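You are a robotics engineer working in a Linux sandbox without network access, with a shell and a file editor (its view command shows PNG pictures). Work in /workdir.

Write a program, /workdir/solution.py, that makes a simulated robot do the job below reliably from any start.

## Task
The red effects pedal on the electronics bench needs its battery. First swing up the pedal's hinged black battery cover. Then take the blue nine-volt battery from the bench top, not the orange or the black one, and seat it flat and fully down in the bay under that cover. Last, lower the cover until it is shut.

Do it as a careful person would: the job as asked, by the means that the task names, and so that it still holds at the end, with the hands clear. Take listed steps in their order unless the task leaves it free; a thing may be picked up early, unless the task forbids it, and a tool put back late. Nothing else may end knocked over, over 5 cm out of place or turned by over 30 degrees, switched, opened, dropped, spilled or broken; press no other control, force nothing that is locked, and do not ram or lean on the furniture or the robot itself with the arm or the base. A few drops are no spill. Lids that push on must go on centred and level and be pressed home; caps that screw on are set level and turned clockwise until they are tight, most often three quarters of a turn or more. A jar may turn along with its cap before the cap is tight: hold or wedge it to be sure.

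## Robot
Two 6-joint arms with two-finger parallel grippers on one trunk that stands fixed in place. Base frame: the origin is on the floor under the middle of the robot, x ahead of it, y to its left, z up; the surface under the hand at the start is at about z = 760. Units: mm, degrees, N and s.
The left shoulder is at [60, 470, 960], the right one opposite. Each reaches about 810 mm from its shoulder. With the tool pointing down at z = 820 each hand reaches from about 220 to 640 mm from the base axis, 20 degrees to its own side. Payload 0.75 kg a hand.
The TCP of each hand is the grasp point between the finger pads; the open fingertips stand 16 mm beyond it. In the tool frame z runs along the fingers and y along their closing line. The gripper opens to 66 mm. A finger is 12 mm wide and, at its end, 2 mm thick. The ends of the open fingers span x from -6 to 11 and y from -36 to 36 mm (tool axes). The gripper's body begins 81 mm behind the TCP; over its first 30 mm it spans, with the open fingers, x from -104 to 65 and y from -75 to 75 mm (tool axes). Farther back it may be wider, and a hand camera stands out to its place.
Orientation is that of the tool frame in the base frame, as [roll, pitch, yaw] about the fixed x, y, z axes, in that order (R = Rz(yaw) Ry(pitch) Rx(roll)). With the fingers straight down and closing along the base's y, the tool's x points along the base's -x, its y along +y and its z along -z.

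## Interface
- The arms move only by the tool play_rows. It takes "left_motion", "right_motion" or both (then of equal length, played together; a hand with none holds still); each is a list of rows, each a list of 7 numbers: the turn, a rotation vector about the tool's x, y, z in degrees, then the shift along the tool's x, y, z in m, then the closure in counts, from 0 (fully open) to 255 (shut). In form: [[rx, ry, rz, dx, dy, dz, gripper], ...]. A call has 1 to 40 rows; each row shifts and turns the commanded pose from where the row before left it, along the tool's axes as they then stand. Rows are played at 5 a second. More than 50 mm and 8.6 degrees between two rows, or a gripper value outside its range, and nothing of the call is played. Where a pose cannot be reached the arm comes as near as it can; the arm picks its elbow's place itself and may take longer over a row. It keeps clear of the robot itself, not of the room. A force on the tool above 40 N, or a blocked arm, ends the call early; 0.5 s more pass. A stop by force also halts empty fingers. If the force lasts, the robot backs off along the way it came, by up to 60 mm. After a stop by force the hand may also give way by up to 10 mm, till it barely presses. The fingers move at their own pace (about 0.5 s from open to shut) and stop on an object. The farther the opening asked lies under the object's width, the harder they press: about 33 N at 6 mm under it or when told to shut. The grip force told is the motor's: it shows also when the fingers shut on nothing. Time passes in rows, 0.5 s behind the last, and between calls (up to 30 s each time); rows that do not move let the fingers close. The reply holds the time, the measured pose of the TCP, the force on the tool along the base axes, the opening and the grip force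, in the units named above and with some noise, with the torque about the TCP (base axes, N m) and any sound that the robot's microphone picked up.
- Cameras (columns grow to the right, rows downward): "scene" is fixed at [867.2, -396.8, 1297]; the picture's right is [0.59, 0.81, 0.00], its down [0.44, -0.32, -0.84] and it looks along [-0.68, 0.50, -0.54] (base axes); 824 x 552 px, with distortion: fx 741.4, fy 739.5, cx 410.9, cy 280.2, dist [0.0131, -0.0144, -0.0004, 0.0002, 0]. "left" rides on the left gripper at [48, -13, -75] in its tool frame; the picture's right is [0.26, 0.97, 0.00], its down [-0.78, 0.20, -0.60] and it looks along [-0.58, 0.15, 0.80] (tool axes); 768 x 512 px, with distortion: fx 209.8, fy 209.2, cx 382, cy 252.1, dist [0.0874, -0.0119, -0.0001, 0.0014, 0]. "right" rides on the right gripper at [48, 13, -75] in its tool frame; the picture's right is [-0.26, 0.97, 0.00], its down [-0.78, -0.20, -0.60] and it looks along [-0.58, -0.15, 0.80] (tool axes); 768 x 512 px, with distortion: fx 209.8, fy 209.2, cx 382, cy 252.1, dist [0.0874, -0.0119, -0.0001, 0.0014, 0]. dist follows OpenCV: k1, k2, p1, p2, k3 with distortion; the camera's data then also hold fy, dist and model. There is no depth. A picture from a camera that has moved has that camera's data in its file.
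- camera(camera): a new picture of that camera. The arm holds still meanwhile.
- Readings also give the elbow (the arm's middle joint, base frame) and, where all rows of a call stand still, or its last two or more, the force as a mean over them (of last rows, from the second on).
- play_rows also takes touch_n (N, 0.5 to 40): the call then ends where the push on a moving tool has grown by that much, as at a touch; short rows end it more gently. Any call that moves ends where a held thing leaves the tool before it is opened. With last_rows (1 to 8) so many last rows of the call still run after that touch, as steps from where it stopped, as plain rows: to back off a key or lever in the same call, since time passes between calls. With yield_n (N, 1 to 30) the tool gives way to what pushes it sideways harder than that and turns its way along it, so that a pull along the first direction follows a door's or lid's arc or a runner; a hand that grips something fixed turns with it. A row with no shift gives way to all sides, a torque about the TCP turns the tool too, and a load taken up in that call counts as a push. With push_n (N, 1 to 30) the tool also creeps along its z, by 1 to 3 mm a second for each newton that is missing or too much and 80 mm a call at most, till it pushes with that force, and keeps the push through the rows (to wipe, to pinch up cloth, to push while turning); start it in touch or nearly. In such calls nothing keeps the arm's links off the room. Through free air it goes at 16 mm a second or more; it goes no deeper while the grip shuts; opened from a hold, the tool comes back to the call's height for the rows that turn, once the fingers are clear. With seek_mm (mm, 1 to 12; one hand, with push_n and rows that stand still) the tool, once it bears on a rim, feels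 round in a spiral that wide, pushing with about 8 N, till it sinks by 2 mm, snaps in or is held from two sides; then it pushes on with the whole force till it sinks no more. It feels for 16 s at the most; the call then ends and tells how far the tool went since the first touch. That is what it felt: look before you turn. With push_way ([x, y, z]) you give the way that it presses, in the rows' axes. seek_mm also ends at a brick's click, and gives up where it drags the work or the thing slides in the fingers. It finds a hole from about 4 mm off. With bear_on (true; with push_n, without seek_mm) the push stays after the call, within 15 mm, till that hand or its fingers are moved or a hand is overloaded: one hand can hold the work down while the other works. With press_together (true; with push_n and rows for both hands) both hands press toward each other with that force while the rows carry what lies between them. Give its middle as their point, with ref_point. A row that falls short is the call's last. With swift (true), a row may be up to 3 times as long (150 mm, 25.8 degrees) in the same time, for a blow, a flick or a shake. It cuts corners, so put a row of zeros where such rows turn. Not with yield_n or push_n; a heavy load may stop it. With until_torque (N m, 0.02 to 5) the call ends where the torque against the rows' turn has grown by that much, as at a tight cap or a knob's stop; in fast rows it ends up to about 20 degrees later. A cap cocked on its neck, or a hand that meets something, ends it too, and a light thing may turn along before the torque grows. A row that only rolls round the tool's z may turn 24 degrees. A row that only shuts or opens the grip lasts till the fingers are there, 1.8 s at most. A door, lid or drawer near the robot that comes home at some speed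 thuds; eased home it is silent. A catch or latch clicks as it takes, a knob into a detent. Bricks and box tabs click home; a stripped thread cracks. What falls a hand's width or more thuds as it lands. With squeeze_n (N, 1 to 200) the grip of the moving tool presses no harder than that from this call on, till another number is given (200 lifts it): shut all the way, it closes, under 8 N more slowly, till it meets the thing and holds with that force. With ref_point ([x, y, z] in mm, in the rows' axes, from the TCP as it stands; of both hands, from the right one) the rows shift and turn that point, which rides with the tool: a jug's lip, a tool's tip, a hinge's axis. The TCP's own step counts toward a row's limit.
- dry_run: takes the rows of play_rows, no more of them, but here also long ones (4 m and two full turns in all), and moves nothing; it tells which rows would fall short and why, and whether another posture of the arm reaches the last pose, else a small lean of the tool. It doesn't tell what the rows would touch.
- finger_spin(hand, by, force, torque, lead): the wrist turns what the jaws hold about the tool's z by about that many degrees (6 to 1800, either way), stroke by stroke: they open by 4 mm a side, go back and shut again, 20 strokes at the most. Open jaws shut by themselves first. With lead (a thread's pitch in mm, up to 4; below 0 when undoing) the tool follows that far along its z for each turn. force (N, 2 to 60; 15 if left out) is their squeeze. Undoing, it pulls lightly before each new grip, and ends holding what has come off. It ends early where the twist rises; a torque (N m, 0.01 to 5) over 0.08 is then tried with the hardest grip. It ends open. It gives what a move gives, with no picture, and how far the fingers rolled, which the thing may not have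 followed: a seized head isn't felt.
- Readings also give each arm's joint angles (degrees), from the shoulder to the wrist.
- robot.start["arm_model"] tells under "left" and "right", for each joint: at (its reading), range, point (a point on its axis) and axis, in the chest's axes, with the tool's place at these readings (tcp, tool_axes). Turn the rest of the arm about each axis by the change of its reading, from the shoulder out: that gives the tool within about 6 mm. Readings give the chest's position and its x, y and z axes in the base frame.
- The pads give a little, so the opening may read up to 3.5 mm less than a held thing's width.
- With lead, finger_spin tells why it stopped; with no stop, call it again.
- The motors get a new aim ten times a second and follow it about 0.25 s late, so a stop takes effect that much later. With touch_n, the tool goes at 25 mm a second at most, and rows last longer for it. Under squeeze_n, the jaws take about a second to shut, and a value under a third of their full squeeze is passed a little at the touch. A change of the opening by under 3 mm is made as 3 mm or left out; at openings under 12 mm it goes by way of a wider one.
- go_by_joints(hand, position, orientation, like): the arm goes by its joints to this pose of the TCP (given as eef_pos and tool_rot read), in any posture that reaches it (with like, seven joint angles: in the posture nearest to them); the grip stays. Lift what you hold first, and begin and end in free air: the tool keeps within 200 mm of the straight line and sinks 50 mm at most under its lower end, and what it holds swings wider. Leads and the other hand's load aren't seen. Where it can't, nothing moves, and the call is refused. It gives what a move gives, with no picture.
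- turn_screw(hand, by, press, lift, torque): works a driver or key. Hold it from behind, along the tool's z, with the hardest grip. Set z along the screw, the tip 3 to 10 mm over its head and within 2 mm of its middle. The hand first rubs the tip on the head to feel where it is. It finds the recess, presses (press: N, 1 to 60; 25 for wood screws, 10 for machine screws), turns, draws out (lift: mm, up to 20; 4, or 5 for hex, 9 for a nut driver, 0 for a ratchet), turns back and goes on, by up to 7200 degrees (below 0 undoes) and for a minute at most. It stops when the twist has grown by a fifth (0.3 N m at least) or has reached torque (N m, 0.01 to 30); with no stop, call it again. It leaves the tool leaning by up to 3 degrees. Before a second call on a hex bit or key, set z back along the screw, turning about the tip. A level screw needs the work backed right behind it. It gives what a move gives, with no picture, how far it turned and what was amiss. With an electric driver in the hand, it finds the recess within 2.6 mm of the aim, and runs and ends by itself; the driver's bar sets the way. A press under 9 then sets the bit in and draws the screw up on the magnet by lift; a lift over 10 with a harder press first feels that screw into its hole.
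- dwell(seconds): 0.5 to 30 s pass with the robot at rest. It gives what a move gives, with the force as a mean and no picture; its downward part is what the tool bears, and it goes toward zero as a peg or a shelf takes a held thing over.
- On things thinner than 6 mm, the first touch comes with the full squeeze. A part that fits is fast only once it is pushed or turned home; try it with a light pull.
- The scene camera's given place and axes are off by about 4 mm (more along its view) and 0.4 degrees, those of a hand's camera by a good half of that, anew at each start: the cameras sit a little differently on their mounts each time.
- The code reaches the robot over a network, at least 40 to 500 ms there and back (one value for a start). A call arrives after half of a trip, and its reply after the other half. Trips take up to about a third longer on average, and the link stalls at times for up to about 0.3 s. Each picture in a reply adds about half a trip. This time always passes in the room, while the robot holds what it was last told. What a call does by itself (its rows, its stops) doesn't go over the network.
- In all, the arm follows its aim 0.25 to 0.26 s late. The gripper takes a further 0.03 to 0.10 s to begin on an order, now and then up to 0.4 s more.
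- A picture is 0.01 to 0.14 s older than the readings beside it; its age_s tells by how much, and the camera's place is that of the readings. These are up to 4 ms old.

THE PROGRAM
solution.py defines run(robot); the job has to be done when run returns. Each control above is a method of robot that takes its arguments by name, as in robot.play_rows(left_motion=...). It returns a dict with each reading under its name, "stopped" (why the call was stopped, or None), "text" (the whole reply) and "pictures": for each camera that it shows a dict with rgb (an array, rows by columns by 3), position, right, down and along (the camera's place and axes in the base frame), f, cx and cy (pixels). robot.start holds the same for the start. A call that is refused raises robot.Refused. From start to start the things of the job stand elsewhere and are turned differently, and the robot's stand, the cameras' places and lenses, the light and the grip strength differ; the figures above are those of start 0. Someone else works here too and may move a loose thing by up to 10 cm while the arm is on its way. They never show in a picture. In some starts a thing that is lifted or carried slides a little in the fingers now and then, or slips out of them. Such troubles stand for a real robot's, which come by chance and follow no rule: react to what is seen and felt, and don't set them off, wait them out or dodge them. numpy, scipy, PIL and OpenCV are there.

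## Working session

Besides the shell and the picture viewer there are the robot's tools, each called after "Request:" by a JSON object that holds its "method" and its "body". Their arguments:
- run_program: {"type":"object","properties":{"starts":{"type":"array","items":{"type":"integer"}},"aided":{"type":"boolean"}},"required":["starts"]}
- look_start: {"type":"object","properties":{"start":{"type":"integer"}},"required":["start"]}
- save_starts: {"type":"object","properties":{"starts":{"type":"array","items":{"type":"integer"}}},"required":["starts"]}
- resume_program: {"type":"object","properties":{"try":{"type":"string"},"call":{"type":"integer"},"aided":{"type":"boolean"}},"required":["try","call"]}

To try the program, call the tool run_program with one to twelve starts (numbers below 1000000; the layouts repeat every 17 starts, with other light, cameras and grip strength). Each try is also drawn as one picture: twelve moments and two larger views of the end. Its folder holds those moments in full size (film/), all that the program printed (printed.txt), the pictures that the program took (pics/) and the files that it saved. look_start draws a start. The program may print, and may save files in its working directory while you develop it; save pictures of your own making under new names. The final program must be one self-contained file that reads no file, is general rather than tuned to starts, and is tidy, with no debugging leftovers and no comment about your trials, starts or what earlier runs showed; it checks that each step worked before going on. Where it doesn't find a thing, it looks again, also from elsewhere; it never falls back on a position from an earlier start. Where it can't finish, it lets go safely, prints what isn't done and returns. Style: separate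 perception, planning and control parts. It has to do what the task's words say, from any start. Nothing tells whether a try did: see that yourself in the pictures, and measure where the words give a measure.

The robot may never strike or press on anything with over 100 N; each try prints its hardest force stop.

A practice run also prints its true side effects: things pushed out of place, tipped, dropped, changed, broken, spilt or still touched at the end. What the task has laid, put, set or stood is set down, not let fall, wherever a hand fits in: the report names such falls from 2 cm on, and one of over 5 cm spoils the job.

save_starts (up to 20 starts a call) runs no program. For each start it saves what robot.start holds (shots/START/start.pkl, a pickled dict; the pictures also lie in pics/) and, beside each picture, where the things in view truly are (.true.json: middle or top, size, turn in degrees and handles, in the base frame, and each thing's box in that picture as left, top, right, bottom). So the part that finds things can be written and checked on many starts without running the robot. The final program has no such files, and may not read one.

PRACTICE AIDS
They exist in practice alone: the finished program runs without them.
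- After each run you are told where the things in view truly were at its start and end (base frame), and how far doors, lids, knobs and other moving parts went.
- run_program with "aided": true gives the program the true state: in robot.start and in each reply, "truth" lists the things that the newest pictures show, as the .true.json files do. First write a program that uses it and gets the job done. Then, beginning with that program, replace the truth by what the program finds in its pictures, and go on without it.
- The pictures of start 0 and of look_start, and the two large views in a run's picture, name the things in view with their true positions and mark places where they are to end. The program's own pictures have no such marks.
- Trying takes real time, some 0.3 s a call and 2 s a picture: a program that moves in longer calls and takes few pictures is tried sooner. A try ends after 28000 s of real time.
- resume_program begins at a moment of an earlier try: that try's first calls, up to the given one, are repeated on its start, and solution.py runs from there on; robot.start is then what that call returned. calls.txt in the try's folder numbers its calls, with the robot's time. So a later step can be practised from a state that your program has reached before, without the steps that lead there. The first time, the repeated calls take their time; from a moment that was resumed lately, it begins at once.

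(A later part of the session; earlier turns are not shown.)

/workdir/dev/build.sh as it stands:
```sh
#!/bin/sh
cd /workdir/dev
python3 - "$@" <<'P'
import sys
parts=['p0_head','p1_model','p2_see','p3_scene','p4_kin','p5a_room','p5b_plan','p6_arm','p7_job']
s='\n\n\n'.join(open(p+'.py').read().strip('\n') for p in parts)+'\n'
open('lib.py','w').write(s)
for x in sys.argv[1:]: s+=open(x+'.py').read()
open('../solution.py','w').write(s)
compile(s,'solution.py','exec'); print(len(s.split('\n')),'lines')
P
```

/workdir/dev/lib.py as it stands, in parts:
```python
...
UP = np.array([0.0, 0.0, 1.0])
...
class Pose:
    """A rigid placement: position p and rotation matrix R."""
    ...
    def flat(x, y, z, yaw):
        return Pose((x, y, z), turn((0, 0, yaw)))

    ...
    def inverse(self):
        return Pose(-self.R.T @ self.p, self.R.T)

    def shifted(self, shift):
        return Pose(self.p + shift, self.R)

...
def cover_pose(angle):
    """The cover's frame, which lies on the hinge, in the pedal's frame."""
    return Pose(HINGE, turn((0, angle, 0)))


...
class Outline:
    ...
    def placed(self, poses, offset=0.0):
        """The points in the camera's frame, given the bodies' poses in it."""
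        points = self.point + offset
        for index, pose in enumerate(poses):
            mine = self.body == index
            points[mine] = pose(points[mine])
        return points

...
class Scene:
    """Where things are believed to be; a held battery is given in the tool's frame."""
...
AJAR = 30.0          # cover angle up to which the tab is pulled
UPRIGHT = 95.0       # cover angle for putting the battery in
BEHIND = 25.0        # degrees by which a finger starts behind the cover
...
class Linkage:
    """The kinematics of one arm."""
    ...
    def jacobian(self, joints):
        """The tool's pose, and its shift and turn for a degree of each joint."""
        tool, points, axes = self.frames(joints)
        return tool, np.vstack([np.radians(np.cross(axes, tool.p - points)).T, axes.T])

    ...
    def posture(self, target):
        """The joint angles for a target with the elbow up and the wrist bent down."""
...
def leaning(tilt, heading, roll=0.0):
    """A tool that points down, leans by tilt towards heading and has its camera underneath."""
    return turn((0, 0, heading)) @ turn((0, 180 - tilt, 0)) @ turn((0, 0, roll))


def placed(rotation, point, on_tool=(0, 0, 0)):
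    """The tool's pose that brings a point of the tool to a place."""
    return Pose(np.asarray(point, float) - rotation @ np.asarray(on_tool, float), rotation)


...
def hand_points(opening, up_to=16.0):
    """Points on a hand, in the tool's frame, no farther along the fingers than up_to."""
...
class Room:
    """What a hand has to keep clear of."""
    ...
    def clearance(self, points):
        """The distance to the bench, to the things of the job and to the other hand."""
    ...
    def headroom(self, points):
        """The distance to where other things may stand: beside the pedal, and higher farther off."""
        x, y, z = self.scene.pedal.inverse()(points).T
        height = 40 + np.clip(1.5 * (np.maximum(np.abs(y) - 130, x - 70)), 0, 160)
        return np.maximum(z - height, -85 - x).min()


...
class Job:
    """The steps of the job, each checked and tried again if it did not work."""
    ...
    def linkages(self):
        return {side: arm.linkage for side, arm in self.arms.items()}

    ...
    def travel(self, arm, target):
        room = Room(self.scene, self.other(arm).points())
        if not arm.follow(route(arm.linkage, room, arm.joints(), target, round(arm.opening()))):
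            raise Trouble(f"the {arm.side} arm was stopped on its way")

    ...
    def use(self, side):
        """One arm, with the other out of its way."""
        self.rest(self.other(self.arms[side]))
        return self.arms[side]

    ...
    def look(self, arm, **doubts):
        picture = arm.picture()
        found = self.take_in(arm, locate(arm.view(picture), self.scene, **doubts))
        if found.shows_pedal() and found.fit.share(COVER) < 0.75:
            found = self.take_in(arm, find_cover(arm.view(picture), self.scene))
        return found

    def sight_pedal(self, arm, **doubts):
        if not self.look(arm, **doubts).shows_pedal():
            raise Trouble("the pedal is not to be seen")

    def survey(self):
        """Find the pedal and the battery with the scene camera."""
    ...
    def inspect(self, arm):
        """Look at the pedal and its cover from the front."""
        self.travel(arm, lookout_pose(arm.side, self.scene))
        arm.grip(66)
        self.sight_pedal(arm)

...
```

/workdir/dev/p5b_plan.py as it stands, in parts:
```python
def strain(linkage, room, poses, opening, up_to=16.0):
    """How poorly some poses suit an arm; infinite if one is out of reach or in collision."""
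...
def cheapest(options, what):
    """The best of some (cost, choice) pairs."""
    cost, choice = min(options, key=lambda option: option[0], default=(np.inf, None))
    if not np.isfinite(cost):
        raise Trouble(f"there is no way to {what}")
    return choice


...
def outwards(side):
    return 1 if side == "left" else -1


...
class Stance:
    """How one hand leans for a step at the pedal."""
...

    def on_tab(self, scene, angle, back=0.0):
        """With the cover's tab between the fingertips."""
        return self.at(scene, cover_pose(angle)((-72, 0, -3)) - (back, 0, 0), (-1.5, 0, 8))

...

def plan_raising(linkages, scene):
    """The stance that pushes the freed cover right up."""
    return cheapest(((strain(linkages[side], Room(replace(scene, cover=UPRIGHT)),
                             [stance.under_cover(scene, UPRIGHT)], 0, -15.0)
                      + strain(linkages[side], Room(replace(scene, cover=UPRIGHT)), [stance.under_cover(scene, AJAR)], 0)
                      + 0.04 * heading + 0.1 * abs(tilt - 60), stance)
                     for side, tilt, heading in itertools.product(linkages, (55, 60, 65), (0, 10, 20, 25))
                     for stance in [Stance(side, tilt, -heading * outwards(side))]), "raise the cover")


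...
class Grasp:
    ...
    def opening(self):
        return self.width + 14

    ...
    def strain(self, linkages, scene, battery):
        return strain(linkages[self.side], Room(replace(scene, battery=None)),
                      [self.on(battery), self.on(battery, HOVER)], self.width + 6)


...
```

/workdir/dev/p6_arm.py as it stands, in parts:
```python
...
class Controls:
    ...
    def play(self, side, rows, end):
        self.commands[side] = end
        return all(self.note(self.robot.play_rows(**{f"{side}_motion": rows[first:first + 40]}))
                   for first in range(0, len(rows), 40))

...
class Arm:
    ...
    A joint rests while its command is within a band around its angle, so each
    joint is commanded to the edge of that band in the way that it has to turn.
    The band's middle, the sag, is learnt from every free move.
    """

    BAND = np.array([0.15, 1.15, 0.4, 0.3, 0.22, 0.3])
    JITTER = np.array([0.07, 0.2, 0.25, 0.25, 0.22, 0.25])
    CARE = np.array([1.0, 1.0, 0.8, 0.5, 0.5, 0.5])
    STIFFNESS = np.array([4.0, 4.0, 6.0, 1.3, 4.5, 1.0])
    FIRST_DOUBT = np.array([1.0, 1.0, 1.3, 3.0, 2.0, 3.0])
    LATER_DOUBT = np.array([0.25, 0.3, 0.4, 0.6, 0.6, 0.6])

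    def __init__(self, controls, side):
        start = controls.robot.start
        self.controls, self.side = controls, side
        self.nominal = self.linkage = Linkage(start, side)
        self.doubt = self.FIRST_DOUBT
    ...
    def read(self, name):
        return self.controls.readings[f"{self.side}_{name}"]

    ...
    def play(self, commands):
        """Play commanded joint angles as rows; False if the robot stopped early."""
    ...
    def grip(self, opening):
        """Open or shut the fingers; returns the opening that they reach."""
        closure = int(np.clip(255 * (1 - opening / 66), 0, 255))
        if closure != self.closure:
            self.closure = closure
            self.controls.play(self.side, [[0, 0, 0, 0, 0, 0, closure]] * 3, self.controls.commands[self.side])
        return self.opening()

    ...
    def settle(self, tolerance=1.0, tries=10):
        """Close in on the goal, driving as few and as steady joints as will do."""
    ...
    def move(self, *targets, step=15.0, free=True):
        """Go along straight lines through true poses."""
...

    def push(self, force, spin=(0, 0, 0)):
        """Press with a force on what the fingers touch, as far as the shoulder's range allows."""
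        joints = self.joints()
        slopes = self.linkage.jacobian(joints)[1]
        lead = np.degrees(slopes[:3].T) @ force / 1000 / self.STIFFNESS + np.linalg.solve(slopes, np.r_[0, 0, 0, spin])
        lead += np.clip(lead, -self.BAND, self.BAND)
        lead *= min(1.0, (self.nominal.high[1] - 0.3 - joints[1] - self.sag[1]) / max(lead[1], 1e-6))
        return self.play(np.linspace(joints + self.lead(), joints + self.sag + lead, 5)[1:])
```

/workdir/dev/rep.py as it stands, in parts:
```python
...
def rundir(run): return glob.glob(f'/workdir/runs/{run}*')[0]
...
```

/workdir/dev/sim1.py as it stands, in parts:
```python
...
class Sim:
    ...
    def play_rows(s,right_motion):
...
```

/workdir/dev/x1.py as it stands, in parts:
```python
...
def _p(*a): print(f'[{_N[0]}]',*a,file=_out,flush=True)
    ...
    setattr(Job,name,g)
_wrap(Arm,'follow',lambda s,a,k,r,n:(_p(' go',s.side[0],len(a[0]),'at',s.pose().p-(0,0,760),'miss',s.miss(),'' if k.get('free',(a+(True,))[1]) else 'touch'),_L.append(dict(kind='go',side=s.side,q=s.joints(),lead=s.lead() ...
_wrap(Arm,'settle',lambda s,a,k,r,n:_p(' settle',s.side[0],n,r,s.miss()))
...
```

```bash
cd /workdir/dev; cp -r p*.py old/ ; python3 - <<'P'
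s=open('p6_arm.py').read()
old=s[s.index('    def push(self, force'):]
new='''    def push(self, force, torque=(0, 0, 0)):
        """Press with a force and a torque (N mm) about the TCP, as far as the shoulder's range allows."""
        joints = self.joints()
        slopes = self.linkage.jacobian(joints)[1]
        lead = (np.degrees(slopes[:3].T) @ force + slopes[3:].T @ torque) / 1000 / self.STIFFNESS
        lead += np.clip(lead, -self.BAND, self.BAND)
        lead *= min(1.0, (self.nominal.high[1] - 0.3 - joints[1] - self.sag[1]) / max(lead[1], 1e-6))
        return self.play(np.linspace(joints + self.lead(), joints + self.sag + lead, 5)[1:])
'''
open('p6_arm.py','w').write(s.replace(old,new))
s=open('p5b_plan.py').read()
s=s.replace('''    def on_tab(self, scene, angle, back=0.0):''','''    def astride(self, scene, angle=0.0, roll=23.0, below=3.0):
        """From the side, with one finger under the cover's tab and the other over the cover near its hinge."""
        side = outwards(self.side)
        return scene.pedal @ placed(leaning(self.tilt, self.heading, roll * side),
                                    cover_pose(angle)((-72, 15 * side, -3.3 - below)), (-3, -STRADDLE / 2 * side, 7))

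    def on_tab(self, scene, angle, back=0.0):''')
s=s.replace('''def plan_raising(''','''def plan_prying(linkages, scene):
    """The stance that levers the cover out of its catch."""
    return cheapest(((strain(linkages[side], Room(scene), [pose, pose @ Pose((0, 0, -20))], STRADDLE)
                      + 0.25 * abs(tilt - 64) + 0.1 * abs(heading - 75), stance)
                     for side, tilt, heading in itertools.product(linkages, (56, 60, 64), (60, 65, 70, 75, 80))
                     for stance in [Stance(side, tilt, -heading * outwards(side))]
                     for pose in [stance.astride(scene)]), "open the cover")


def plan_raising(''')
open('p5b_plan.py','w').write(s)
s=open('p4_kin.py').read()
s=s.replace("UPRIGHT = 95.0","STRADDLE = 62        # opening of the fingers astride the cover\nUPRIGHT = 95.0")
open('p4_kin.py','w').write(s)
P
./build.sh; cat > t7.py <<'P'
exec(open('lib.py').read()); exec(open('dbg.py').read())
np.set_printoptions(precision=1)
st=pickle.load(open('../shots/0/start.pkl','rb')); L={s:Linkage(st,s) for s in ('left','right')}
for c in ((570,-100),(570,-50),(570,0),(620,0)):
    S=Scene(Pose.flat(*c,760,0)); print(c,plan_prying(L,S))
    for side in L:
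      for tilt,h in ((64,75),(64,65),(58,70)):
        z=Stance(side,tilt,-h*outwards(side)); T=z.astride(S); q=L[side].posture(T); P=S.pedal.inverse()@T; s=outwards(side)
        R=Room(S)
        print('  ',side,tilt,h,q,'U',P((10,32*s,16)),'Ltip',P((0,-31*s,16)),P((10,-31*s,16)),'clear',[round(R.clearance((T@Pose((0,0,-b)))(hand_points(62))),1) for b in (0,5,10,20,35)],'head',round(R.headroom(T(hand_points(62)))))
P
python3 t7.py
```

```text
1471 lines
(570, -100) Stance(side='left', tilt=64, heading=-75)
   left 64 75 [  42.4   62.1   58.4   90.6   29.  -129.4] U [-19.5  18.2  44.1] Ltip [-81.1   8.7  30.3] [-78.4  13.6  22. ] clear [np.float64(0.5), np.float64(2.7), np.float64(4.9), np.float64(5.9), np.float64(7.4)] head -27
   left 64 65 [  45.1   58.3   66.5  111.7   19.2 -144.9] U [-21.1  29.3  44.1] Ltip [-80.    9.3  30.3] [-78.2  14.6  22. ] clear [np.float64(0.5), np.float64(2.7), np.float64(4.9), np.float64(7.8), np.float64(11.9)] head -25
   left 58 70 [  44.2   59.8   59.1   75.6   22.4 -111.9] U [-19.8  23.1  42.7] Ltip [-80.8   9.6  29.6] [-78.8  15.5  21.8] clear [np.float64(0.0), np.float64(1.7), np.float64(4.3), np.float64(6.6), np.float64(9.0)] head -11
   right 64 75 [  22.9   45.1   96.1  102.4   46.6 -160.2] U [-19.5 -18.2  44.1] Ltip [-81.1  -8.7  30.3] [-78.4 -13.6  22. ] clear [np.float64(0.5), np.float64(2.7), np.float64(4.9), np.float64(5.9), np.float64(7.4)] head -27
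   right 64 65 [  25.3   42.1  103.2  119.1   41.  -169.5] U [-21.1 -29.3  44.1] Ltip [-80.   -9.3  30.3] [-78.2 -14.6  22. ] clear [np.float64(0.5), np.float64(2.7), np.float64(4.9), np.float64(7.8), np.float64(11.9)] head -25
   right 58 70 [  25.    41.7   98.4  101.3   37.6 -155.1] U [-19.8 -23.1  42.7] Ltip [-80.8  -9.6  29.6] [-78.8 -15.5  21.8] clear [np.float64(0.0), np.float64(1.7), np.float64(4.3), np.float64(6.6), np.float64(9.0)] head -11
(570, -50) Stance(side='left', tilt=64, heading=-75)
   left 64 75 [  38.3   55.9   71.8   99.8   33.  -142.8] U [-19.5  18.2  44.1] Ltip [-81.1   8.7  30.3] [-78.4  13.6  22. ] clear [np.float64(0.5), np.float64(2.7), np.float64(4.9), np.float64(5.9), np.float64(7.4)] head -27
   left 64 65 [  41.1   52.6   79.   120.8   25.1 -157.4] U [-21.1  29.3  44.1] Ltip [-80.    9.3  30.3] [-78.2  14.6  22. ] clear [np.float64(0.5), np.float64(2.7), np.float64(4.9), np.float64(7.8), np.float64(11.9)] head -25
   left 58 70 [  40.2   53.3   72.9   91.    24.9 -131. ] U [-19.8  23.1  42.7] Ltip [-80.8   9.6  29.6] [-78.8  15.5  21.8] clear [np.float64(0.0), np.float64(1.7), np.float64(4.3), np.float64(6.6), np.float64(9.0)] head -11
   right 64 75 [  28.6   47.8   89.9  104.    42.1 -156.4] U [-19.5 -18.2  44.1] Ltip [-81.1  -8.7  30.3] [-78.4 -13.6  22. ] clear [np.float64(0.5), np.float64(2.7), np.float64(4.9), np.float64(5.9), np.float64(7.4)] head -27
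   right 64 65 [  31.2   44.8   96.9  122.1   36.1 -167.3] U [-21.1 -29.3  44.1] Ltip [-80.   -9.3  30.3] [-78.2 -14.6  22. ] clear [np.float64(0.5), np.float64(2.7), np.float64(4.9), np.float64(7.8), np.float64(11.9)] head -25
   right 58 70 [  30.7   44.7   91.8  101.5   33.2 -150.2] U [-19.8 -23.1  42.7] Ltip [-80.8  -9.6  29.6] [-78.8 -15.5  21.8] clear [np.float64(0.0), np.float64(1.7), np.float64(4.3), np.float64(6.6), np.float64(9.0)] head -11
(570, 0) Stance(side='right', tilt=64, heading=75)
   left 64 75 [  33.7   51.3   82.   103.5   37.6 -151. ] U [-19.5  18.2  44.1] Ltip [-81.1   8.7  30.3] [-78.4  13.6  22. ] clear [np.float64(0.5), np.float64(2.7), np.float64(4.9), np.float64(5.9), np.float64(7.4)] head -27
   left 64 65 [  36.5   48.2   88.9  123.1   30.8 -163.7] U [-21.1  29.3  44.1] Ltip [-80.    9.3  30.3] [-78.2  14.6  22. ] clear [np.float64(0.5), np.float64(2.7), np.float64(4.9), np.float64(7.8), np.float64(11.9)] head -25
   left 58 70 [  35.7   48.4   83.5   98.7   28.8 -142.8] U [-19.8  23.1  42.7] Ltip [-80.8   9.6  29.6] [-78.8  15.5  21.8] clear [np.float64(0.0), np.float64(1.7), np.float64(4.3), np.float64(6.6), np.float64(9.0)] head -11
   right 64 75 [  33.7   51.3   81.9  103.5   37.6 -151. ] U [-19.5 -18.2  44.1] Ltip [-81.1  -8.7  30.3] [-78.4 -13.6  22. ] clear [np.float64(0.5), np.float64(2.7), np.float64(4.9), np.float64(5.9), np.float64(7.4)] head -27
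   right 64 65 [  36.5   48.2   88.9  123.1   30.8 -163.7] U [-21.1 -29.3  44.1] Ltip [-80.   -9.3  30.3] [-78.2 -14.6  22. ] clear [np.float64(0.5), np.float64(2.7), np.float64(4.9), np.float64(7.8), np.float64(11.9)] head -25
   right 58 70 [  35.8   48.5   83.4   98.7   28.8 -142.8] U [-19.8 -23.1  42.7] Ltip [-80.8  -9.6  29.6] [-78.8 -15.5  21.8] clear [np.float64(0.0), np.float64(1.7), np.float64(4.3), np.float64(6.6), np.float64(9.0)] head -11
(620, 0) Stance(side='left', tilt=64, heading=-75)
   left 64 75 [  30.7   58.2   66.8   90.8   38.8 -137.3] U [-19.5  18.2  44.1] Ltip [-81.1   8.7  30.3] [-78.4  13.6  22. ] clear [np.float64(0.5), np.float64(2.7), np.float64(4.9), np.float64(5.9), np.float64(7.4)] head -27
   left 64 65 [  33.1   54.1   75.7  107.6   29.9 -148.4] U [-21.1  29.3  44.1] Ltip [-80.    9.3  30.3] [-78.2  14.6  22. ] clear [np.float64(0.5), np.float64(2.7), np.float64(4.9), np.float64(7.8), np.float64(11.9)] head -25
   left 58 70 [  32.6   55.2   68.9   83.2   31.2 -127.1] U [-19.8  23.1  42.7] Ltip [-80.8   9.6  29.6] [-78.8  15.5  21.8] clear [np.float64(0.0), np.float64(1.7), np.float64(4.3), np.float64(6.6), np.float64(9.0)] head -11
   right 64 75 [  30.7   58.2   66.8   90.8   38.9 -137.2] U [-19.5 -18.2  44.1] Ltip [-81.1  -8.7  30.3] [-78.4 -13.6  22. ] clear [np.float64(0.5), np.float64(2.7), np.float64(4.9), np.float64(5.9), np.float64(7.4)] head -27
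   right 64 65 [  33.1   54.1   75.6  107.6   29.9 -148.4] U [-21.1 -29.3  44.1] Ltip [-80.   -9.3  30.3] [-78.2 -14.6  22. ] clear [np.float64(0.5), np.float64(2.7), np.float64(4.9), np.float64(7.8), np.float64(11.9)] head -25
   right 58 70 [  32.6   55.2   68.9   83.1   31.2 -127.1] U [-19.8 -23.1  42.7] Ltip [-80.8  -9.6  29.6] [-78.8 -15.5  21.8] clear [np.float64(0.0), np.float64(1.7), np.float64(4.3), np.float64(6.6), np.float64(9.0)] head -11
```

```bash
cd /workdir/dev; sed -i 's/def astride(self, scene, angle=0.0, roll=23.0, below=3.0)/def astride(self, scene, angle=0.0, roll=27.0, below=3.0)/; s/(-3, -STRADDLE \/ 2 \* side, 7)/(-4, -STRADDLE \/ 2 * side, 4)/; s/cover_pose(angle)((-72, 15 \* side, -3.3 - below))/cover_pose(angle)((-73, 15 * side, -3.3 - below))/' p5b_plan.py
cat > x2.py <<'P'


def _exp(self):
    stance = plan_prying(self.linkages(), self.scene)
    _p(stance)
    arm = self.use(stance.side); s=outwards(arm.side)
    self.inspect(arm)
    arm.grip(STRADDLE)
    self.travel(arm, (stance.astride(self.scene) @ Pose((0, 0, -40))).shifted(10 * UP))
    self.sight_pedal(arm)
    arm.move(stance.astride(self.scene) @ Pose((0, 0, -16)))
    arm.settle(1.5)
    self.sight_pedal(arm)
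    arm.move(stance.astride(self.scene), step=4)
    arm.settle(1.5)
    thumb=(10,32*s,16)
    def state(tag):
        P=self.scene.pedal.inverse()@arm.pose(); U=P(thumb); Lf=P((-4,-31*s,4))
        _p('STEP',tag,'U',U,'L',Lf,'F',arm.read('contact_force'),'T',np.array(arm.read('wrist_torque')),'open',arm.opening())
        return U,Lf
    state('in')
    def bear(down,torque):
        T=arm.pose()
        return arm.push(-down*UP,np.cross(T(thumb)-T.p,-down*UP)+torque*self.scene.pedal.R[:,1])
    bear(8,0); state('8')
    bear(14,0); U0,L0=state('14')
    for down,torque in [(14,1200)]*6+[(18,1600)]*2+[(22,2000)]*2+[(25,2500)]*2+[(25,3000)]*2+[(25,3600)]*2:
        ok=bear(down,torque); U,Lf=state((down,torque))
        if not ok or U[2]>U0[2]+3 or Lf[2]>39.7+8: break
    self.look(arm, cover=6.0)
    arm.push(0*UP); state('rest')
    if Lf[2]>39.7+7 and U[2]<U0[2]+3:
        arm.move(*(stance.astride(self.scene,a,roll=18,below=0) for a in (12,21,30)),step=4,free=False); state('arc')
        self.scene=replace(self.scene,cover=30.)
        self.look(arm, cover=6.0)
        arm.move(stance.astride(self.scene,30,roll=18,below=6), step=4)
    else:
        arm.move(stance.astride(self.scene),step=4)
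    arm.move(arm.pose() @ Pose((0, 0, -35)))
    self.look(arm, cover=6.0)
def _run(robot):
    job=Job(robot); job.survey(); _exp(job)
P
./build.sh x1 x2; python3 t7.py | sed -n 2,4p
```

```text
1576 lines
   left 64 75 [  42.6   62.5   57.5   89.9   28.7 -132.5] U [-20.   13.9  45.9] Ltip [-80.9   6.6  28.2] [-77.5  11.5  20.2] clear [np.float64(2.2), np.float64(4.2), np.float64(5.4), np.float64(6.5), np.float64(7.4)] head -25
   left 64 65 [  45.3   58.8   65.6  110.8   18.8 -147.8] U [-20.8  25.2  45.9] Ltip [-79.5   7.4  28.2] [-77.   12.9  20.2] clear [np.float64(2.2), np.float64(4.0), np.float64(5.3), np.float64(7.9), np.float64(11.4)] head -18
   left 58 70 [  44.4   60.3   58.2   74.5   22.3 -114.6] U [-19.9  18.8  44. ] Ltip [-80.5   7.8  27.3] [-77.8  13.8  19.8] clear [np.float64(0.3), np.float64(3.0), np.float64(5.1), np.float64(6.8), np.float64(8.3)] head -10
```

Request:
{"method": "run_program", "body": {"starts": [13], "aided": true}}

```text
start 13: the program ran to its end; ended at 82 s after 38 calls; force stops 0; side effects: none; picture: runs/017_start13/film.png
truly, at the start (base frame, mm): overdrive battery cover middle [521.0, -50.0, 802.0], turned to -0.0 degrees (shut 0.0, open 100.0); nine-volt battery middle [454.0, 26.0, 768.0], turned -29.0 degrees; overdrive battery bay top [527.0, -50.0, 778.0], turned -90.0 degrees; pick punch lever middle [555.0, -320.0, 903.0], turned to -0.0 degrees (shut 0.0, open 50.0); battery tester load button middle [514.0, 160.0, 792.0], slid to -0.0 (shut 0.0, open 3.0); celluloid strip middle [570.0, -185.0, 762.0], turned -84.0 degrees; celluloid strip middle [570.0, -185.0, 761.0], turned -90.0 degrees; battery tester middle [550.0, 160.0, 779.0], turned -90.0 degrees; overdrive footswitch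 middle [584.0, -50.0, 810.0], slid to -0.0 (shut 0.0, open 3.0); overdrive level knob middle [616.0, -72.0, 813.0], turned to 135.0 degrees (shut 0.0, open 270.0); overdrive pedal middle [570.0, -50.0, 782.0], turned -90.0 degrees; nine-volt battery middle [585.0, 60.0, 768.0], turned -82.0 degrees; overdrive drive knob middle [616.0, -28.0, 813.0], turned to 67.5 degrees (shut 0.0, open 270.0); second red patch lead plug middle [510.0, 293.0, 766.0], turned -179.0 degrees; metronome pendulum middle [544.0, -502.0, 884.0], turned to 0.0 degrees (shut -30.0, open 30.0); metronome tempo weight middle [541.0, -501.0, 873.0], slid to -0.0 (shut 0.0, open 80.0)
truly, at the end (base frame, mm): overdrive battery cover middle [520.0, -49.0, 802.0], turned to -0.0 degrees (shut 0.0, open 100.0); nine-volt battery middle [454.0, 26.0, 768.0], turned -29.0 degrees; overdrive battery bay top [526.0, -50.0, 778.0], turned -90.0 degrees; overdrive footswitch middle [583.0, -50.0, 810.0], slid to -0.0 (shut 0.0, open 3.0); overdrive pedal middle [569.0, -50.0, 782.0], turned -90.0 degrees; nine-volt battery middle [585.0, 60.0, 768.0], turned -82.0 degrees; overdrive drive knob middle [615.0, -28.0, 813.0], turned to 67.5 degrees (shut 0.0, open 270.0); overdrive level knob middle [615.0, -72.0, 813.0], turned to 135.0 degrees (shut 0.0, open 270.0); battery tester load button middle [514.0, 160.0, 792.0], slid to -0.0 (shut 0.0, open 3.0); battery tester middle [550.0, 160.0, 779.0], turned -90.0 degrees; vacuum tube middle [706.0, 40.0, 821.0], turned -90.0 degrees; celluloid strip middle [570.0, -185.0, 762.0], turned -84.0 degrees; celluloid strip middle [570.0, -185.0, 761.0], turned -90.0 degrees; vacuum tube middle [706.0, 90.0, 821.0], turned -90.0 degrees; vacuum tube middle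 [706.0, 140.0, 821.0], turned -90.0 degrees; tube holder middle [730.0, 90.0, 774.0], turned -90.0 degrees
truly, parts that move: overdrive battery cover turns from 0 (shut) to 100 (open) degrees: -0 at the start, -0 to -0 on the way, -0 at the end; pick punch lever turns from 0 (shut) to 50 (open) degrees: -0 at the start, -0 to -0 on the way, -0 at the end; battery tester load button slides from 0 (shut) to 3 (open) mm: -0 at the start, -0 to -0 on the way, -0 at the end; overdrive footswitch slides from 0 (shut) to 3 (open) mm: -0 at the start, -0 to -0 on the way, -0 at the end; overdrive level knob turns from 0 (shut) to 270 (open) degrees: 135 at the start, 135 to 135 on the way, 135 at the end; overdrive drive knob turns from 0 (shut) to 270 (open) degrees: 67.5 at the start, 67.5 to 67.5 on the way, 67.5 at the end; metronome pendulum turns from -30 (shut) to 30 (open) degrees: 0 at the start, 0 to 0 on the way, 0 at the end; metronome tempo weight slides from 0 (shut) to 80 (open) mm: -0 at the start, -0 to -0 on the way, -0 at the end
```

```bash
cd /workdir/runs; grep -v "push" 017_start13/trace.txt | cut -c1-200
```

```text
[0] Stance(side='left', tilt=64, heading=-75)
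[1]  go r 6 at [ 298.  -271.2  243.8] miss [ 2.   1.2 -3.8 -0.5  0.8  0.2] 
[2]  go l 9 at [433.4 -60.2 127.5] miss [-1.4  1.4 -2.5  0.2  0.3 -0.2] 
[4]  LOOK l ped 0.96/126 cov 1.00/92 bat 0.30/18 err [ 1.6 -0.1 -0.5 -0.7 -1.4 -0.5] P [568.  -56.8] -0.2 cover 0.5 B [-116.7   76.9    8.5] -31 0 || P [570.0, -50.0] 0.0 0 cover -0.0 B [-116.   76.  
[5]  grip l 62 61.9
[7]  go l 54 at [502.9   1.2  73. ] miss [-0.3 -1.3  2.4 -0.5 -0.4 -0.3] 
[9]  LOOK l ped 0.74/101 cov 0.91/69 bat 0.96/45 err [-0.1 -0.   0.4 -0.6 -0.7  0.2] P [569.3 -59.3] -0.4 cover 0.3 B [-116.5   76.6    8.5] -29 0 || P [570.0, -50.0] 0.0 0 cover -0.0 B [-116.   76.  
[10]  go l 3 at [508.6 -23.2  54.8] miss [ 1.  -0.1  0.1 -0.1 -0.1 -0. ] 
[10]  settle l 0 True [ 1.  -0.1  0.1 -0.1 -0.1 -0. ]
[12]  LOOK l ped 0.59/67 cov 0.76/73 bat 0.96/25 err [ 0.   0.  -0.  -0.2 -0.2 -0.2] P [568.8 -58.6] -0.4 cover -0.1 B [-115.2   77.9    8.5] -29 0 || P [570.0, -50.0] 0.0 0 cover -0.0 B [-116.   76. 
[13]  go l 4 at [512.3 -36.8  47.7] miss [ 0.3  0.2  0.2 -0.2  0.1 -0.1] 
[13]  settle l 0 True [ 0.3  0.2  0.2 -0.2  0.1 -0.1]
[13] STEP in U [-20.3  13.8  45.7] L [-85.3  14.8  36.4] F [-14.7, 11.5, 7.6] T [-0.2  0.1 -0.2] open 61.9
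[14] STEP 8 U [-20.9  14.   44. ] L [-85.8  15.6  34.2] F [-1.7, -0.8, 11.8] T [ 0.  -0.6  0.2] open 63.8
[15] STEP 14 U [-21.3  14.1  43.9] L [-86.1  16.1  33.6] F [-4.7, 0.9, 18.3] T [-0.1 -0.5  0.1] open 64.4
[16] STEP (14, 1200) U [-21.5  14.2  43.9] L [-86.3  16.3  33.7] F [12.6, -10.5, 16.1] T [ 0.2 -0.8 -0.1] open 64.7
[17] STEP (14, 1200) U [-21.6  14.3  43.7] L [-86.4  16.4  33.7] F [2.8, -3.6, 18.6] T [ 0.1 -0.7 -0.2] open 65.0
[18] STEP (14, 1200) U [-21.8  14.2  43.8] L [-86.7  16.2  34. ] F [0.9, -2.5, 18.4] T [ 0.1 -0.8  0. ] open 64.7
[19] STEP (14, 1200) U [-21.8  14.3  43.7] L [-86.7  16.3  34. ] F [3.4, -4.5, 17.9] T [ 0.  -0.8  0. ] open 64.7
[20] STEP (14, 1200) U [-22.1  14.1  43.8] L [-87.1  16.2  34.3] F [0.9, -2.2, 20.5] T [ 0.1 -0.7  0. ] open 64.7
[21] STEP (14, 1200) U [-22.4  14.2  43.8] L [-87.3  16.2  34.6] F [9.8, -9.1, 16.2] T [ 0.2 -0.7 -0.1] open 64.7
[22] STEP (18, 1600) U [-22.4  14.3  43.8] L [-87.5  15.5  35.5] F [8.4, -7.5, 21.4] T [ 0.2 -0.8 -0.1] open 64.7
[23] STEP (18, 1600) U [-22.7  14.3  43.5] L [-87.8  15.6  35.1] F [7.0, -6.3, 21.8] T [-0.  -1.  -0.4] open 65.0
[24] STEP (22, 2000) U [-23.4  14.3  43.5] L [-88.5  15.1  35.8] F [9.1, -8.9, 24.7] T [ 0.1 -1.  -0.1] open 65.8
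[25] STEP (22, 2000) U [-23.1  14.4  43.6] L [-88.4  14.8  36.4] F [11.6, -11.5, 24.6] T [ 0.1 -1.  -0.2] open 65.0
[26] STEP (25, 2500) U [-23.   14.3  43.5] L [-88.3  14.3  37. ] F [0.5, -1.8, 32.0] T [ 0.2 -1.3 -0.2] open 65.5
[27] STEP (25, 2500) U [-23.2  14.3  43.6] L [-88.6  14.   37.9] F [-2.4, -0.9, 31.0] T [ 0.1 -1.1 -0.1] open 65.8
[28] STEP (25, 3000) U [-23.3  14.4  43.3] L [-88.8  13.4  39. ] F [1.8, -3.5, 30.0] T [-0.  -1.2  0. ] open 66.1
[29] STEP (25, 3000) U [-23.4  14.6  43.4] L [-89.   13.   40.3] F [16.0, -12.6, 27.1] T [ 0.  -1.2 -0.4] open 65.2
[30] STEP (25, 3600) U [-23.4  14.7  43.5] L [-89.   11.9  42.4] F [13.8, -12.1, 27.7] T [ 0.2 -1.2 -0.3] open 65.2
[31] STEP (25, 3600) U [-23.9  14.9  43.4] L [-89.5  11.5  43.4] F [15.4, -12.1, 27.4] T [ 0.2 -1.4 -0.4] open 65.5
[33]  LOOK l ped 0.50/64 cov 0.54/37 bat 1.00/18 err [ 0.   0.  -0.   0.  -0.1  0. ] P [568.8 -58.6] -0.4 cover 0.9 B [-115.6   76.9    8.6] -30 0 || P [569.0, -50.0] 0.0 0 cover 0.0 B [-115.   76.   
[34] STEP rest U [-24.6  13.8  43.3] L [-90.1  10.9  42.7] F [7.1, -6.7, -5.0] T [ 0.1 -0.4  0.3] open 63.8
[35]  go l 9 at [512.3 -37.   46.1] miss [ 0.3  0.4  1.8 -0.2  0.1  0.1] 
[36]  go l 3 at [503.3  -5.9  59.1] miss [ 1.2 -0.6  2.4 -0.  -0.5  0.2] 
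[38]  LOOK l ped 0.73/97 cov 0.70/54 bat 0.90/36 err [ 0.  -0.1  0.   0.  -0.   0.3] P [568.8 -58.4] -0.4 cover 0.7 B [-115.6   76.2    8.6] -29 0 || P [569.0, -50.0] 0.0 0 cover -0.0 B [-115.   76.  
[38]  LOOK l ped 0.73/96 cov 0.71/55 bat 0.97/39 err [ 0. -0.  0. -0. -0.  0.] P [568.8 -58.3] -0.4 cover 0.7 B [-115.6   76.     8.6] -29 0 || P [569.0, -50.0] 0.0 0 cover -0.0 B [-115.   76.    8.] 
```

```bash
cd /workdir/dev; cat > t8.py <<'P'
exec(open('rep.py').read())
np.set_printoptions(precision=2)
for run in ('017','014_start13','015_start13'):
    L=pickle.load(open(rundir(run)+'/log.pkl','rb')); X=[];Y=[]
    for e in L['log']:
        if e['kind']=='push':
            K=Linkage(L['start'],e['side']); J=K.jacobian(e['q'])[1]
            tau=-(np.degrees(J[:3].T)@np.array(e['F'])/1000+J[3:].T@np.array(e['T']))
            X.append(e['lead']);Y.append(tau)
            if run=='017': print(e['lead'],tau)
    X=np.array(X);Y=np.array(Y)
    print(run,[np.round(np.polyfit(X[:,i],Y[:,i],1),2).tolist() for i in range(6)])
P
python3 t8.py
```

```text
[-0.    1.74  1.34 -0.06 -0.4   0.56] [-1.    8.19  4.73 -0.83 -1.08  0.4 ]
[-0.01  2.93  1.61 -1.05 -0.63  1.08] [-1.78 12.02  6.33 -1.2  -2.09  0.38]
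[-0.04  3.23  1.73 -0.58 -0.39  1.53] [ 1.34 13.72 10.97 -2.02 -0.11  0.75]
[-0.02  3.15  1.84 -0.51 -0.47  1.38] [-0.46 13.62  8.82 -1.45 -1.47  0.75]
[-0.04  3.18  1.85 -0.47 -0.44  1.27] [-0.7  13.14  8.15 -1.37 -1.48  0.69]
[-0.04  3.18  1.82 -0.55 -0.39  1.47] [-0.37 13.36  8.87 -1.58 -1.24  0.7 ]
[-0.04  3.18  1.84 -0.48 -0.5   1.21] [-0.56 14.48  8.87 -1.59 -1.67  0.65]
[-0.03  3.2   1.75 -0.72 -0.49  1.46] [ 0.61 13.25 10.12 -1.85 -0.45  0.73]
[-0.11  4.    1.92 -1.65 -0.43  1.91] [ 0.66 16.46 11.62 -2.2  -1.11  0.75]
[-0.04  3.94  2.13 -0.64 -0.53  2.13] [ 0.24 16.73 11.57 -1.94 -1.56  1.03]
[-0.09  4.79  2.21 -1.56 -0.69  2.45] [ 0.35 19.09 13.46 -2.47 -1.52  0.99]
[-0.06  4.74  2.39 -1.32 -0.56  2.4 ] [ 0.32 19.53 14.32 -2.64 -1.46  1.01]
[-0.04  5.3   2.79 -1.   -0.72  2.64] [-0.77 22.42 13.47 -2.14 -3.07  1.25]
[-0.01  5.33  2.78 -0.8  -0.9   2.31] [-1.75 21.3  12.32 -2.01 -3.42  1.1 ]
[-0.05  5.43  2.72 -1.2  -0.78  2.72] [-0.71 21.53 13.37 -2.4  -2.93  1.11]
[-0.04  5.5   2.66 -1.15 -0.79  2.79] [ 1.79 22.01 16.54 -3.1  -1.58  1.26]
[-0.09  5.59  2.67 -1.34 -0.78  3.02] [ 1.04 22.   16.13 -2.89 -1.85  1.29]
[-0.04  5.56  2.65 -1.05 -0.99  3.87] [ 1.77 22.12 16.47 -2.89 -1.75  1.47]
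[-0.14 -0.79  0.43  0.04 -0.04  0.49] [ 0.79 -1.65  0.85 -0.17  1.4   0.27]
017 [[-15.45, -0.72], [3.74, 1.55], [6.3, -2.09], [1.26, -0.86], [3.85, 0.71], [0.37, 0.17]]
014_start13 [[2.96, 0.13], [3.69, 1.44], [6.03, -2.09], [1.06, -0.94], [1.63, 0.0], [0.13, 0.05]]
015_start13 [[7.86, 1.31], [3.4, 3.49], [7.0, -1.89], [1.15, 0.13], [1.42, 2.37], [0.06, 0.03]]
```

```bash
cd /workdir/dev; sed -i 's/STIFFNESS = np.array(\[4.0, 4.0, 6.0, 1.3, 4.5, 1.0\])/STIFFNESS = np.array([4.0, 4.0, 6.0, 1.3, 4.0, 0.37])/' p6_arm.py
sed -i 's/^STRADDLE = 62 /STRADDLE = 66 /' p4_kin.py
sed -i 's/cover_pose(angle)((-73, 15 \* side, -3.3 - below))/cover_pose(angle)((-72.5, 15 * side, -3.3 - below))/; s/roll=27.0, below=3.0/roll=26.0, below=3.0/' p5b_plan.py
python3 - <<'P'
s=open('x2.py').read()
s=s.replace("(10,32*s,16)","(10,34*s,16)").replace("(-4,-31*s,4)","(-4,-33*s,4)")
s=s.replace("    state('in')\n","    state('in')\n    arm.move(stance.astride(self.scene,roll=20.5,below=0),step=4,free=False); state('touch')\n")
s=s.replace("[(14,1200)]*6+[(18,1600)]*2+[(22,2000)]*2+[(25,2500)]*2+[(25,3000)]*2+[(25,3600)]*2","[(14,800)]*2+[(16,1200)]*2+[(18,1600)]*2+[(22,2000)]*2+[(25,2500)]*2+[(25,3000)]*2+[(25,3600)]*2")
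s=s.replace("    bear(8,0); state('8')\n","")
open('x2.py','w').write(s)
P
./build.sh x1 x2; sed -i 's/hand_points(62)/hand_points(66)/g; s/32\*s/34*s/; s/31\*s/33*s/g' t7.py; python3 t7.py | sed -n 2,4p
```

```text
1576 lines
   left 64 75 [  42.4   62.8   56.7   89.1   28.9 -130.6] U [-15.7  14.6  46.5] Ltip [-80.4   6.6  28.2] [-77.2  11.5  20.1] clear [np.float64(2.8), np.float64(4.2), np.float64(5.4), np.float64(6.2), np.float64(7.0)] head -26
   left 64 65 [  45.1   59.    65.1  109.7   18.9 -145.8] U [-16.7  26.6  46.5] Ltip [-79.    7.4  28.2] [-76.7  12.8  20.1] clear [np.float64(2.6), np.float64(4.0), np.float64(5.3), np.float64(7.5), np.float64(11.2)] head -19
   left 58 70 [  44.2   60.6   57.5   73.7   22.6 -112.8] U [-15.6  19.8  44.6] Ltip [-80.    7.8  27.3] [-77.5  13.8  19.7] clear [np.float64(0.9), np.float64(3.6), np.float64(5.1), np.float64(6.4), np.float64(8.0)] head -10
```

Request:
{"method": "run_program", "body": {"starts": [13], "aided": true}}

```text
start 13: the program ran to its end; ended at 81 s after 36 calls; force stops 0; side effects: none; picture: runs/018_start13/film.png
truly, at the start (base frame, mm): overdrive battery cover middle [521.0, -50.0, 802.0], turned to -0.0 degrees (shut 0.0, open 100.0); nine-volt battery middle [454.0, 26.0, 768.0], turned -29.0 degrees; overdrive battery bay top [527.0, -50.0, 778.0], turned -90.0 degrees; pick punch lever middle [555.0, -320.0, 903.0], turned to -0.0 degrees (shut 0.0, open 50.0); battery tester load button middle [514.0, 160.0, 792.0], slid to -0.0 (shut 0.0, open 3.0); celluloid strip middle [570.0, -185.0, 762.0], turned -84.0 degrees; celluloid strip middle [570.0, -185.0, 761.0], turned -90.0 degrees; battery tester middle [550.0, 160.0, 779.0], turned -90.0 degrees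; overdrive footswitch middle [584.0, -50.0, 810.0], slid to -0.0 (shut 0.0, open 3.0); overdrive level knob middle [616.0, -72.0, 813.0], turned to 135.0 degrees (shut 0.0, open 270.0); overdrive pedal middle [570.0, -50.0, 782.0], turned -90.0 degrees; nine-volt battery middle [585.0, 60.0, 768.0], turned -82.0 degrees; overdrive drive knob middle [616.0, -28.0, 813.0], turned to 67.5 degrees (shut 0.0, open 270.0); second red patch lead plug middle [510.0, 293.0, 766.0], turned -179.0 degrees; metronome pendulum middle [544.0, -502.0, 884.0], turned to 0.0 degrees (shut -30.0, open 30.0); metronome tempo weight middle [541.0, -501.0, 873.0], slid to -0.0 (shut 0.0, open 80.0)
truly, at the end (base frame, mm): overdrive battery cover middle [537.0, -59.0, 802.0], turned to -0.0 degrees (shut 0.0, open 100.0); nine-volt battery middle [454.0, 26.0, 768.0], turned -29.0 degrees; overdrive battery bay top [543.0, -58.0, 778.0], turned -86.0 degrees; overdrive footswitch middle [600.0, -54.0, 810.0], slid to -0.0 (shut 0.0, open 3.0); overdrive drive knob middle [630.0, -30.0, 813.0], turned to 67.5 degrees (shut 0.0, open 270.0); overdrive level knob middle [633.0, -74.0, 813.0], turned to 135.0 degrees (shut 0.0, open 270.0); overdrive pedal middle [586.0, -55.0, 782.0], turned -86.0 degrees; nine-volt battery middle [585.0, 60.0, 768.0], turned -82.0 degrees; battery tester load button middle [514.0, 160.0, 792.0], slid to -0.0 (shut 0.0, open 3.0); vacuum tube middle [706.0, 40.0, 821.0], turned -90.0 degrees; battery tester middle [550.0, 160.0, 779.0], turned -90.0 degrees; pick punch lever middle [555.0, -320.0, 903.0], turned to -0.0 degrees (shut 0.0, open 50.0); vacuum tube middle [706.0, 90.0, 821.0], turned -90.0 degrees; celluloid strip middle [570.0, -185.0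, 762.0], turned -84.0 degrees; celluloid strip middle [570.0, -185.0, 761.0], turned -90.0 degrees; vacuum tube middle [706.0, 140.0, 821.0], turned -90.0 degrees
truly, parts that move: overdrive battery cover turns from 0 (shut) to 100 (open) degrees: -0 at the start, -0 to 0.2 on the way, -0 at the end; pick punch lever turns from 0 (shut) to 50 (open) degrees: -0 at the start, -0 to -0 on the way, -0 at the end; battery tester load button slides from 0 (shut) to 3 (open) mm: -0 at the start, -0 to -0 on the way, -0 at the end; overdrive footswitch slides from 0 (shut) to 3 (open) mm: -0 at the start, -0 to -0 on the way, -0 at the end; overdrive level knob turns from 0 (shut) to 270 (open) degrees: 135 at the start, 135 to 135 on the way, 135 at the end; overdrive drive knob turns from 0 (shut) to 270 (open) degrees: 67.5 at the start, 67.5 to 67.5 on the way, 67.5 at the end; metronome pendulum turns from -30 (shut) to 30 (open) degrees: 0 at the start, 0 to 0 on the way, 0 at the end; metronome tempo weight slides from 0 (shut) to 80 (open) mm: -0 at the start, -0 to -0 on the way, -0 at the end
```

```bash
cd /workdir/runs; grep -v "push" 018_start13/trace.txt | tail -n +8| cut -c1-170
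```

```text
[10]  settle l 1 True [ 0.1 -0.3 -0.7  0.   0.4 -0.2]
[12]  LOOK l ped 0.69/95 cov 0.66/63 bat 0.96/23 err [ 0.   0.1 -0.1  0.  -0.  -0.2] P [568.9 -58.9] -1.2 cover 0.1 B [-115.9   76.8    8.5] -28 0 || P [570.0, -50.0] 0.0
[12]  LOOK l ped 0.68/90 cov 0.67/64 bat 0.96/23 err [-0.   0.1 -0.   0.1  0.1 -0.1] P [568.9 -58.9] -1.5 cover -0.0 B [-116.    76.7    8.5] -28 0 || P [570.0, -50.0] 0.
[13]  go l 4 at [515.  -36.3  48.9] miss [ 0.7  0.7 -0.7  0.   0.  -0.2] 
[13]  settle l 0 True [ 0.7  0.7 -0.7  0.   0.  -0.2]
[13] STEP in U [-16.3  14.   47.2] L [-85.1  14.1  37.4] F [-14.0, 12.9, 7.4] T [-0.2  0.1 -0.2] open 66.1
[14]  go l 5 at [516.6 -34.   48.5] miss [-0.4 -0.  -0.  -0.3  0.6  0.3] touch
[14] STEP touch U [-14.8  17.6  44.2] L [-84.1  15.2  39.3] F [3.7, -4.5, -2.0] T [ 0.1 -0.3  0.1] open 66.1
[15] STEP 14 U [-15.   18.2  43.7] L [-84.3  16.2  38.8] F [-6.6, 4.9, 20.8] T [-0.1 -0.6 -0.2] open 66.1
[16] STEP (14, 800) U [-15.   18.3  43.6] L [-84.3  16.1  38.9] F [8.2, -5.8, 16.2] T [-0.  -1.  -0.5] open 66.1
[17] STEP (14, 800) U [-15.   18.3  43.6] L [-84.3  16.1  39.1] F [-4.7, 3.3, 20.6] T [-0.1 -1.  -0.2] open 66.1
[18] STEP (16, 1200) U [-15.   18.4  43.5] L [-84.3  16.   39.1] F [-1.4, 3.1, 21.4] T [-0.3 -1.2 -0.7] open 66.1
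[19] STEP (16, 1200) U [-15.   18.4  43.6] L [-84.3  16.   39.3] F [-1.0, -0.4, 20.8] T [ 0.  -1.6  0.1] open 66.1
[20] STEP (18, 1600) U [-15.   18.5  43.6] L [-84.4  16.   39.6] F [5.2, -5.2, 22.3] T [ 0.2 -1.9 -0.3] open 66.1
[21] STEP (18, 1600) U [-15.   18.6  43.6] L [-84.4  16.1  39.5] F [9.4, -7.5, 21.2] T [ 0.1 -2.  -0.5] open 66.1
[22] STEP (22, 2000) U [-15.1  18.5  43.7] L [-84.4  16.   39.7] F [-5.1, 2.2, 27.4] T [-0.  -2.4 -0.1] open 66.1
[23] STEP (22, 2000) U [-15.   18.   43.6] L [-84.3  15.9  38.8] F [7.9, -6.1, -2.4] T [ 0.2 -0.3  0. ] open 66.1
[24] STEP (25, 2500) U [-15.1  18.1  43.7] L [-84.4  15.9  38.9] F [-0.8, -0.8, 3.3] T [ 0.3 -0.5  0.2] open 66.1
[25] STEP (25, 2500) U [-15.   18.   43.6] L [-84.3  15.7  39. ] F [-1.4, 1.0, 4.4] T [-0.1 -0.3 -0.4] open 66.1
[26] STEP (25, 3000) U [-14.8  17.9  43.7] L [-84.2  15.4  39.4] F [-4.5, 3.9, 4.8] T [-0.  -0.7 -0.4] open 66.1
[27] STEP (25, 3000) U [-15.   17.7  43.6] L [-84.4  15.2  39.4] F [-8.5, 7.5, 6.8] T [-0.1 -0.8 -0.2] open 66.1
[28] STEP (25, 3600) U [-14.5  17.2  44.5] L [-83.8  14.2  41.1] F [-0.2, 0.5, 4.3] T [ 0.  -1.  -0.6] open 66.1
[29] STEP (25, 3600) U [-13.9  17.   45.2] L [-83.3  13.6  42.4] F [-1.7, 1.7, 4.4] T [ 0.2 -1.2 -0.3] open 66.1
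[31]  LOOK l ped 0.81/95 cov 0.51/27 bat 0.80/8 err [ 0.   0.1  0.  -0.7 -0.4 -0.8] P [569.5 -58.9] -1.4 cover 0.4 B [-116.    76.7    8.5] -28 0 || P [571.0, -51.0] 1.0 
[31]  LOOK l ped 0.86/101 cov 0.65/26 bat 0.06/1 err [ 0.   0.  -0.  -0.1 -0.1 -0.1] P [569.7 -58.9] -1.5 cover 0.1 B [-116.    76.7    8.5] -28 0 || P [571.0, -51.0] 1.0
[32] STEP rest U [ -9.4   6.1 103.5] L [-77.    6.5  87.7] F [17.9, -12.9, -12.9] T [ 0.3 -0.2  0.2] open 66.1
[33]  go l 14 at [521.3 -48.1 128.3] miss [ -4.9  12.6 -80.    4.2  10.9   2.9] 
[34]  go l 3 at [499.  -20.8 211.3] miss [ 14.    4.8 -71.5   3.8  10.5   3.2] 
[36]  LOOK l ped 0.00/0 cov 0.00/0 bat 0.00/0 err [0. 0. 0. 0. 0. 0.] P [569.7 -58.9] -1.5 cover 0.1 B [-116.    76.7    8.5] -28 0 || P [586.0, -55.0] 4.0 0 cover -0.0 B
```

```bash
cd /workdir/runs; grep -E "^\[(21|22|23|24|25|29|32|33)\]" 018_start13/trace.txt | grep -v STEP | cut -c1-400; sed -n 22,26p 018_start13/calls.txt | cut -c1-600
```

```text
[21]  push l [ -0.  -0. -18.] at [516.4 -33.   48.3] F [9.4, -7.5, 21.2] lead [-0.1  4.   2.  -1.  -0.7  5.8] q2 57.5 open 66.1 other z [245.4]
[22]  push l [ -0.  -0. -22.] at [516.4 -33.1  48.4] F [-5.1, 2.2, 27.4] lead [-0.2  4.9  2.3 -1.3 -0.6  7.1] q2 57.5 open 66.1 other z [245.5]
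[23]  push l [ -0.  -0. -22.] at [516.4 -33.4  47.9] F [7.9, -6.1, -2.4] lead [-0.2  4.8  2.4 -1.2 -0.6  7.8] q2 57.6 open 66.1 other z [245.3]
[24]  push l [ -0.  -0. -25.] at [516.4 -33.4  48. ] F [-0.8, -0.8, 3.3] lead [-0.1  5.5  2.6 -1.1 -0.7  8.4] q2 57.6 open 66.1 other z [245.2]
[25]  push l [ -0.  -0. -25.] at [516.5 -33.6  48. ] F [-1.4, 1.0, 4.4] lead [-0.2  5.5  2.6 -1.2 -0.6  8.4] q2 57.6 open 66.1 other z [245.1]
[29]  push l [ -0.  -0. -25.] at [517.5 -35.1  50.5] F [-1.7, 1.7, 4.4] lead [-0.1  5.7  2.9 -0.6 -0.6 10.5] q2 57.6 open 66.1 other z [245.0]
[32]  push l [0. 0. 0.] at [522.6 -43.8 101.4] F [17.9, -12.9, -12.9] lead [-0.4  3.6  0.1 -2.3 -0.7  8.7] q2 53.4 open 66.1 other z [245.0]
[33]  go l 14 at [521.3 -48.1 128.3] miss [ -4.9  12.6 -80.    4.2  10.9   2.9] 
22 53.7 s play_rows
23 56.0 s play_rows
24 57.8 s play_rows
25 59.6 s play_rows
26 61.4 s play_rows
```

```bash
cd /workdir; cat > solution.py <<'P'
def run(robot):
    print([k for k in robot.start])
    for i in range(3):
        r=robot.play_rows(left_motion=[[0,0,0.18*(i>0),0,0,0,0]]*4)
        print({k:v for k,v in r.items() if k not in('text','pictures','truth') and not k.startswith(('right','left','chest'))}); print([l for l in r['text'].split('\n') if not l.startswith(('right_','chest'))])
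P
```

```text
(no output)
```

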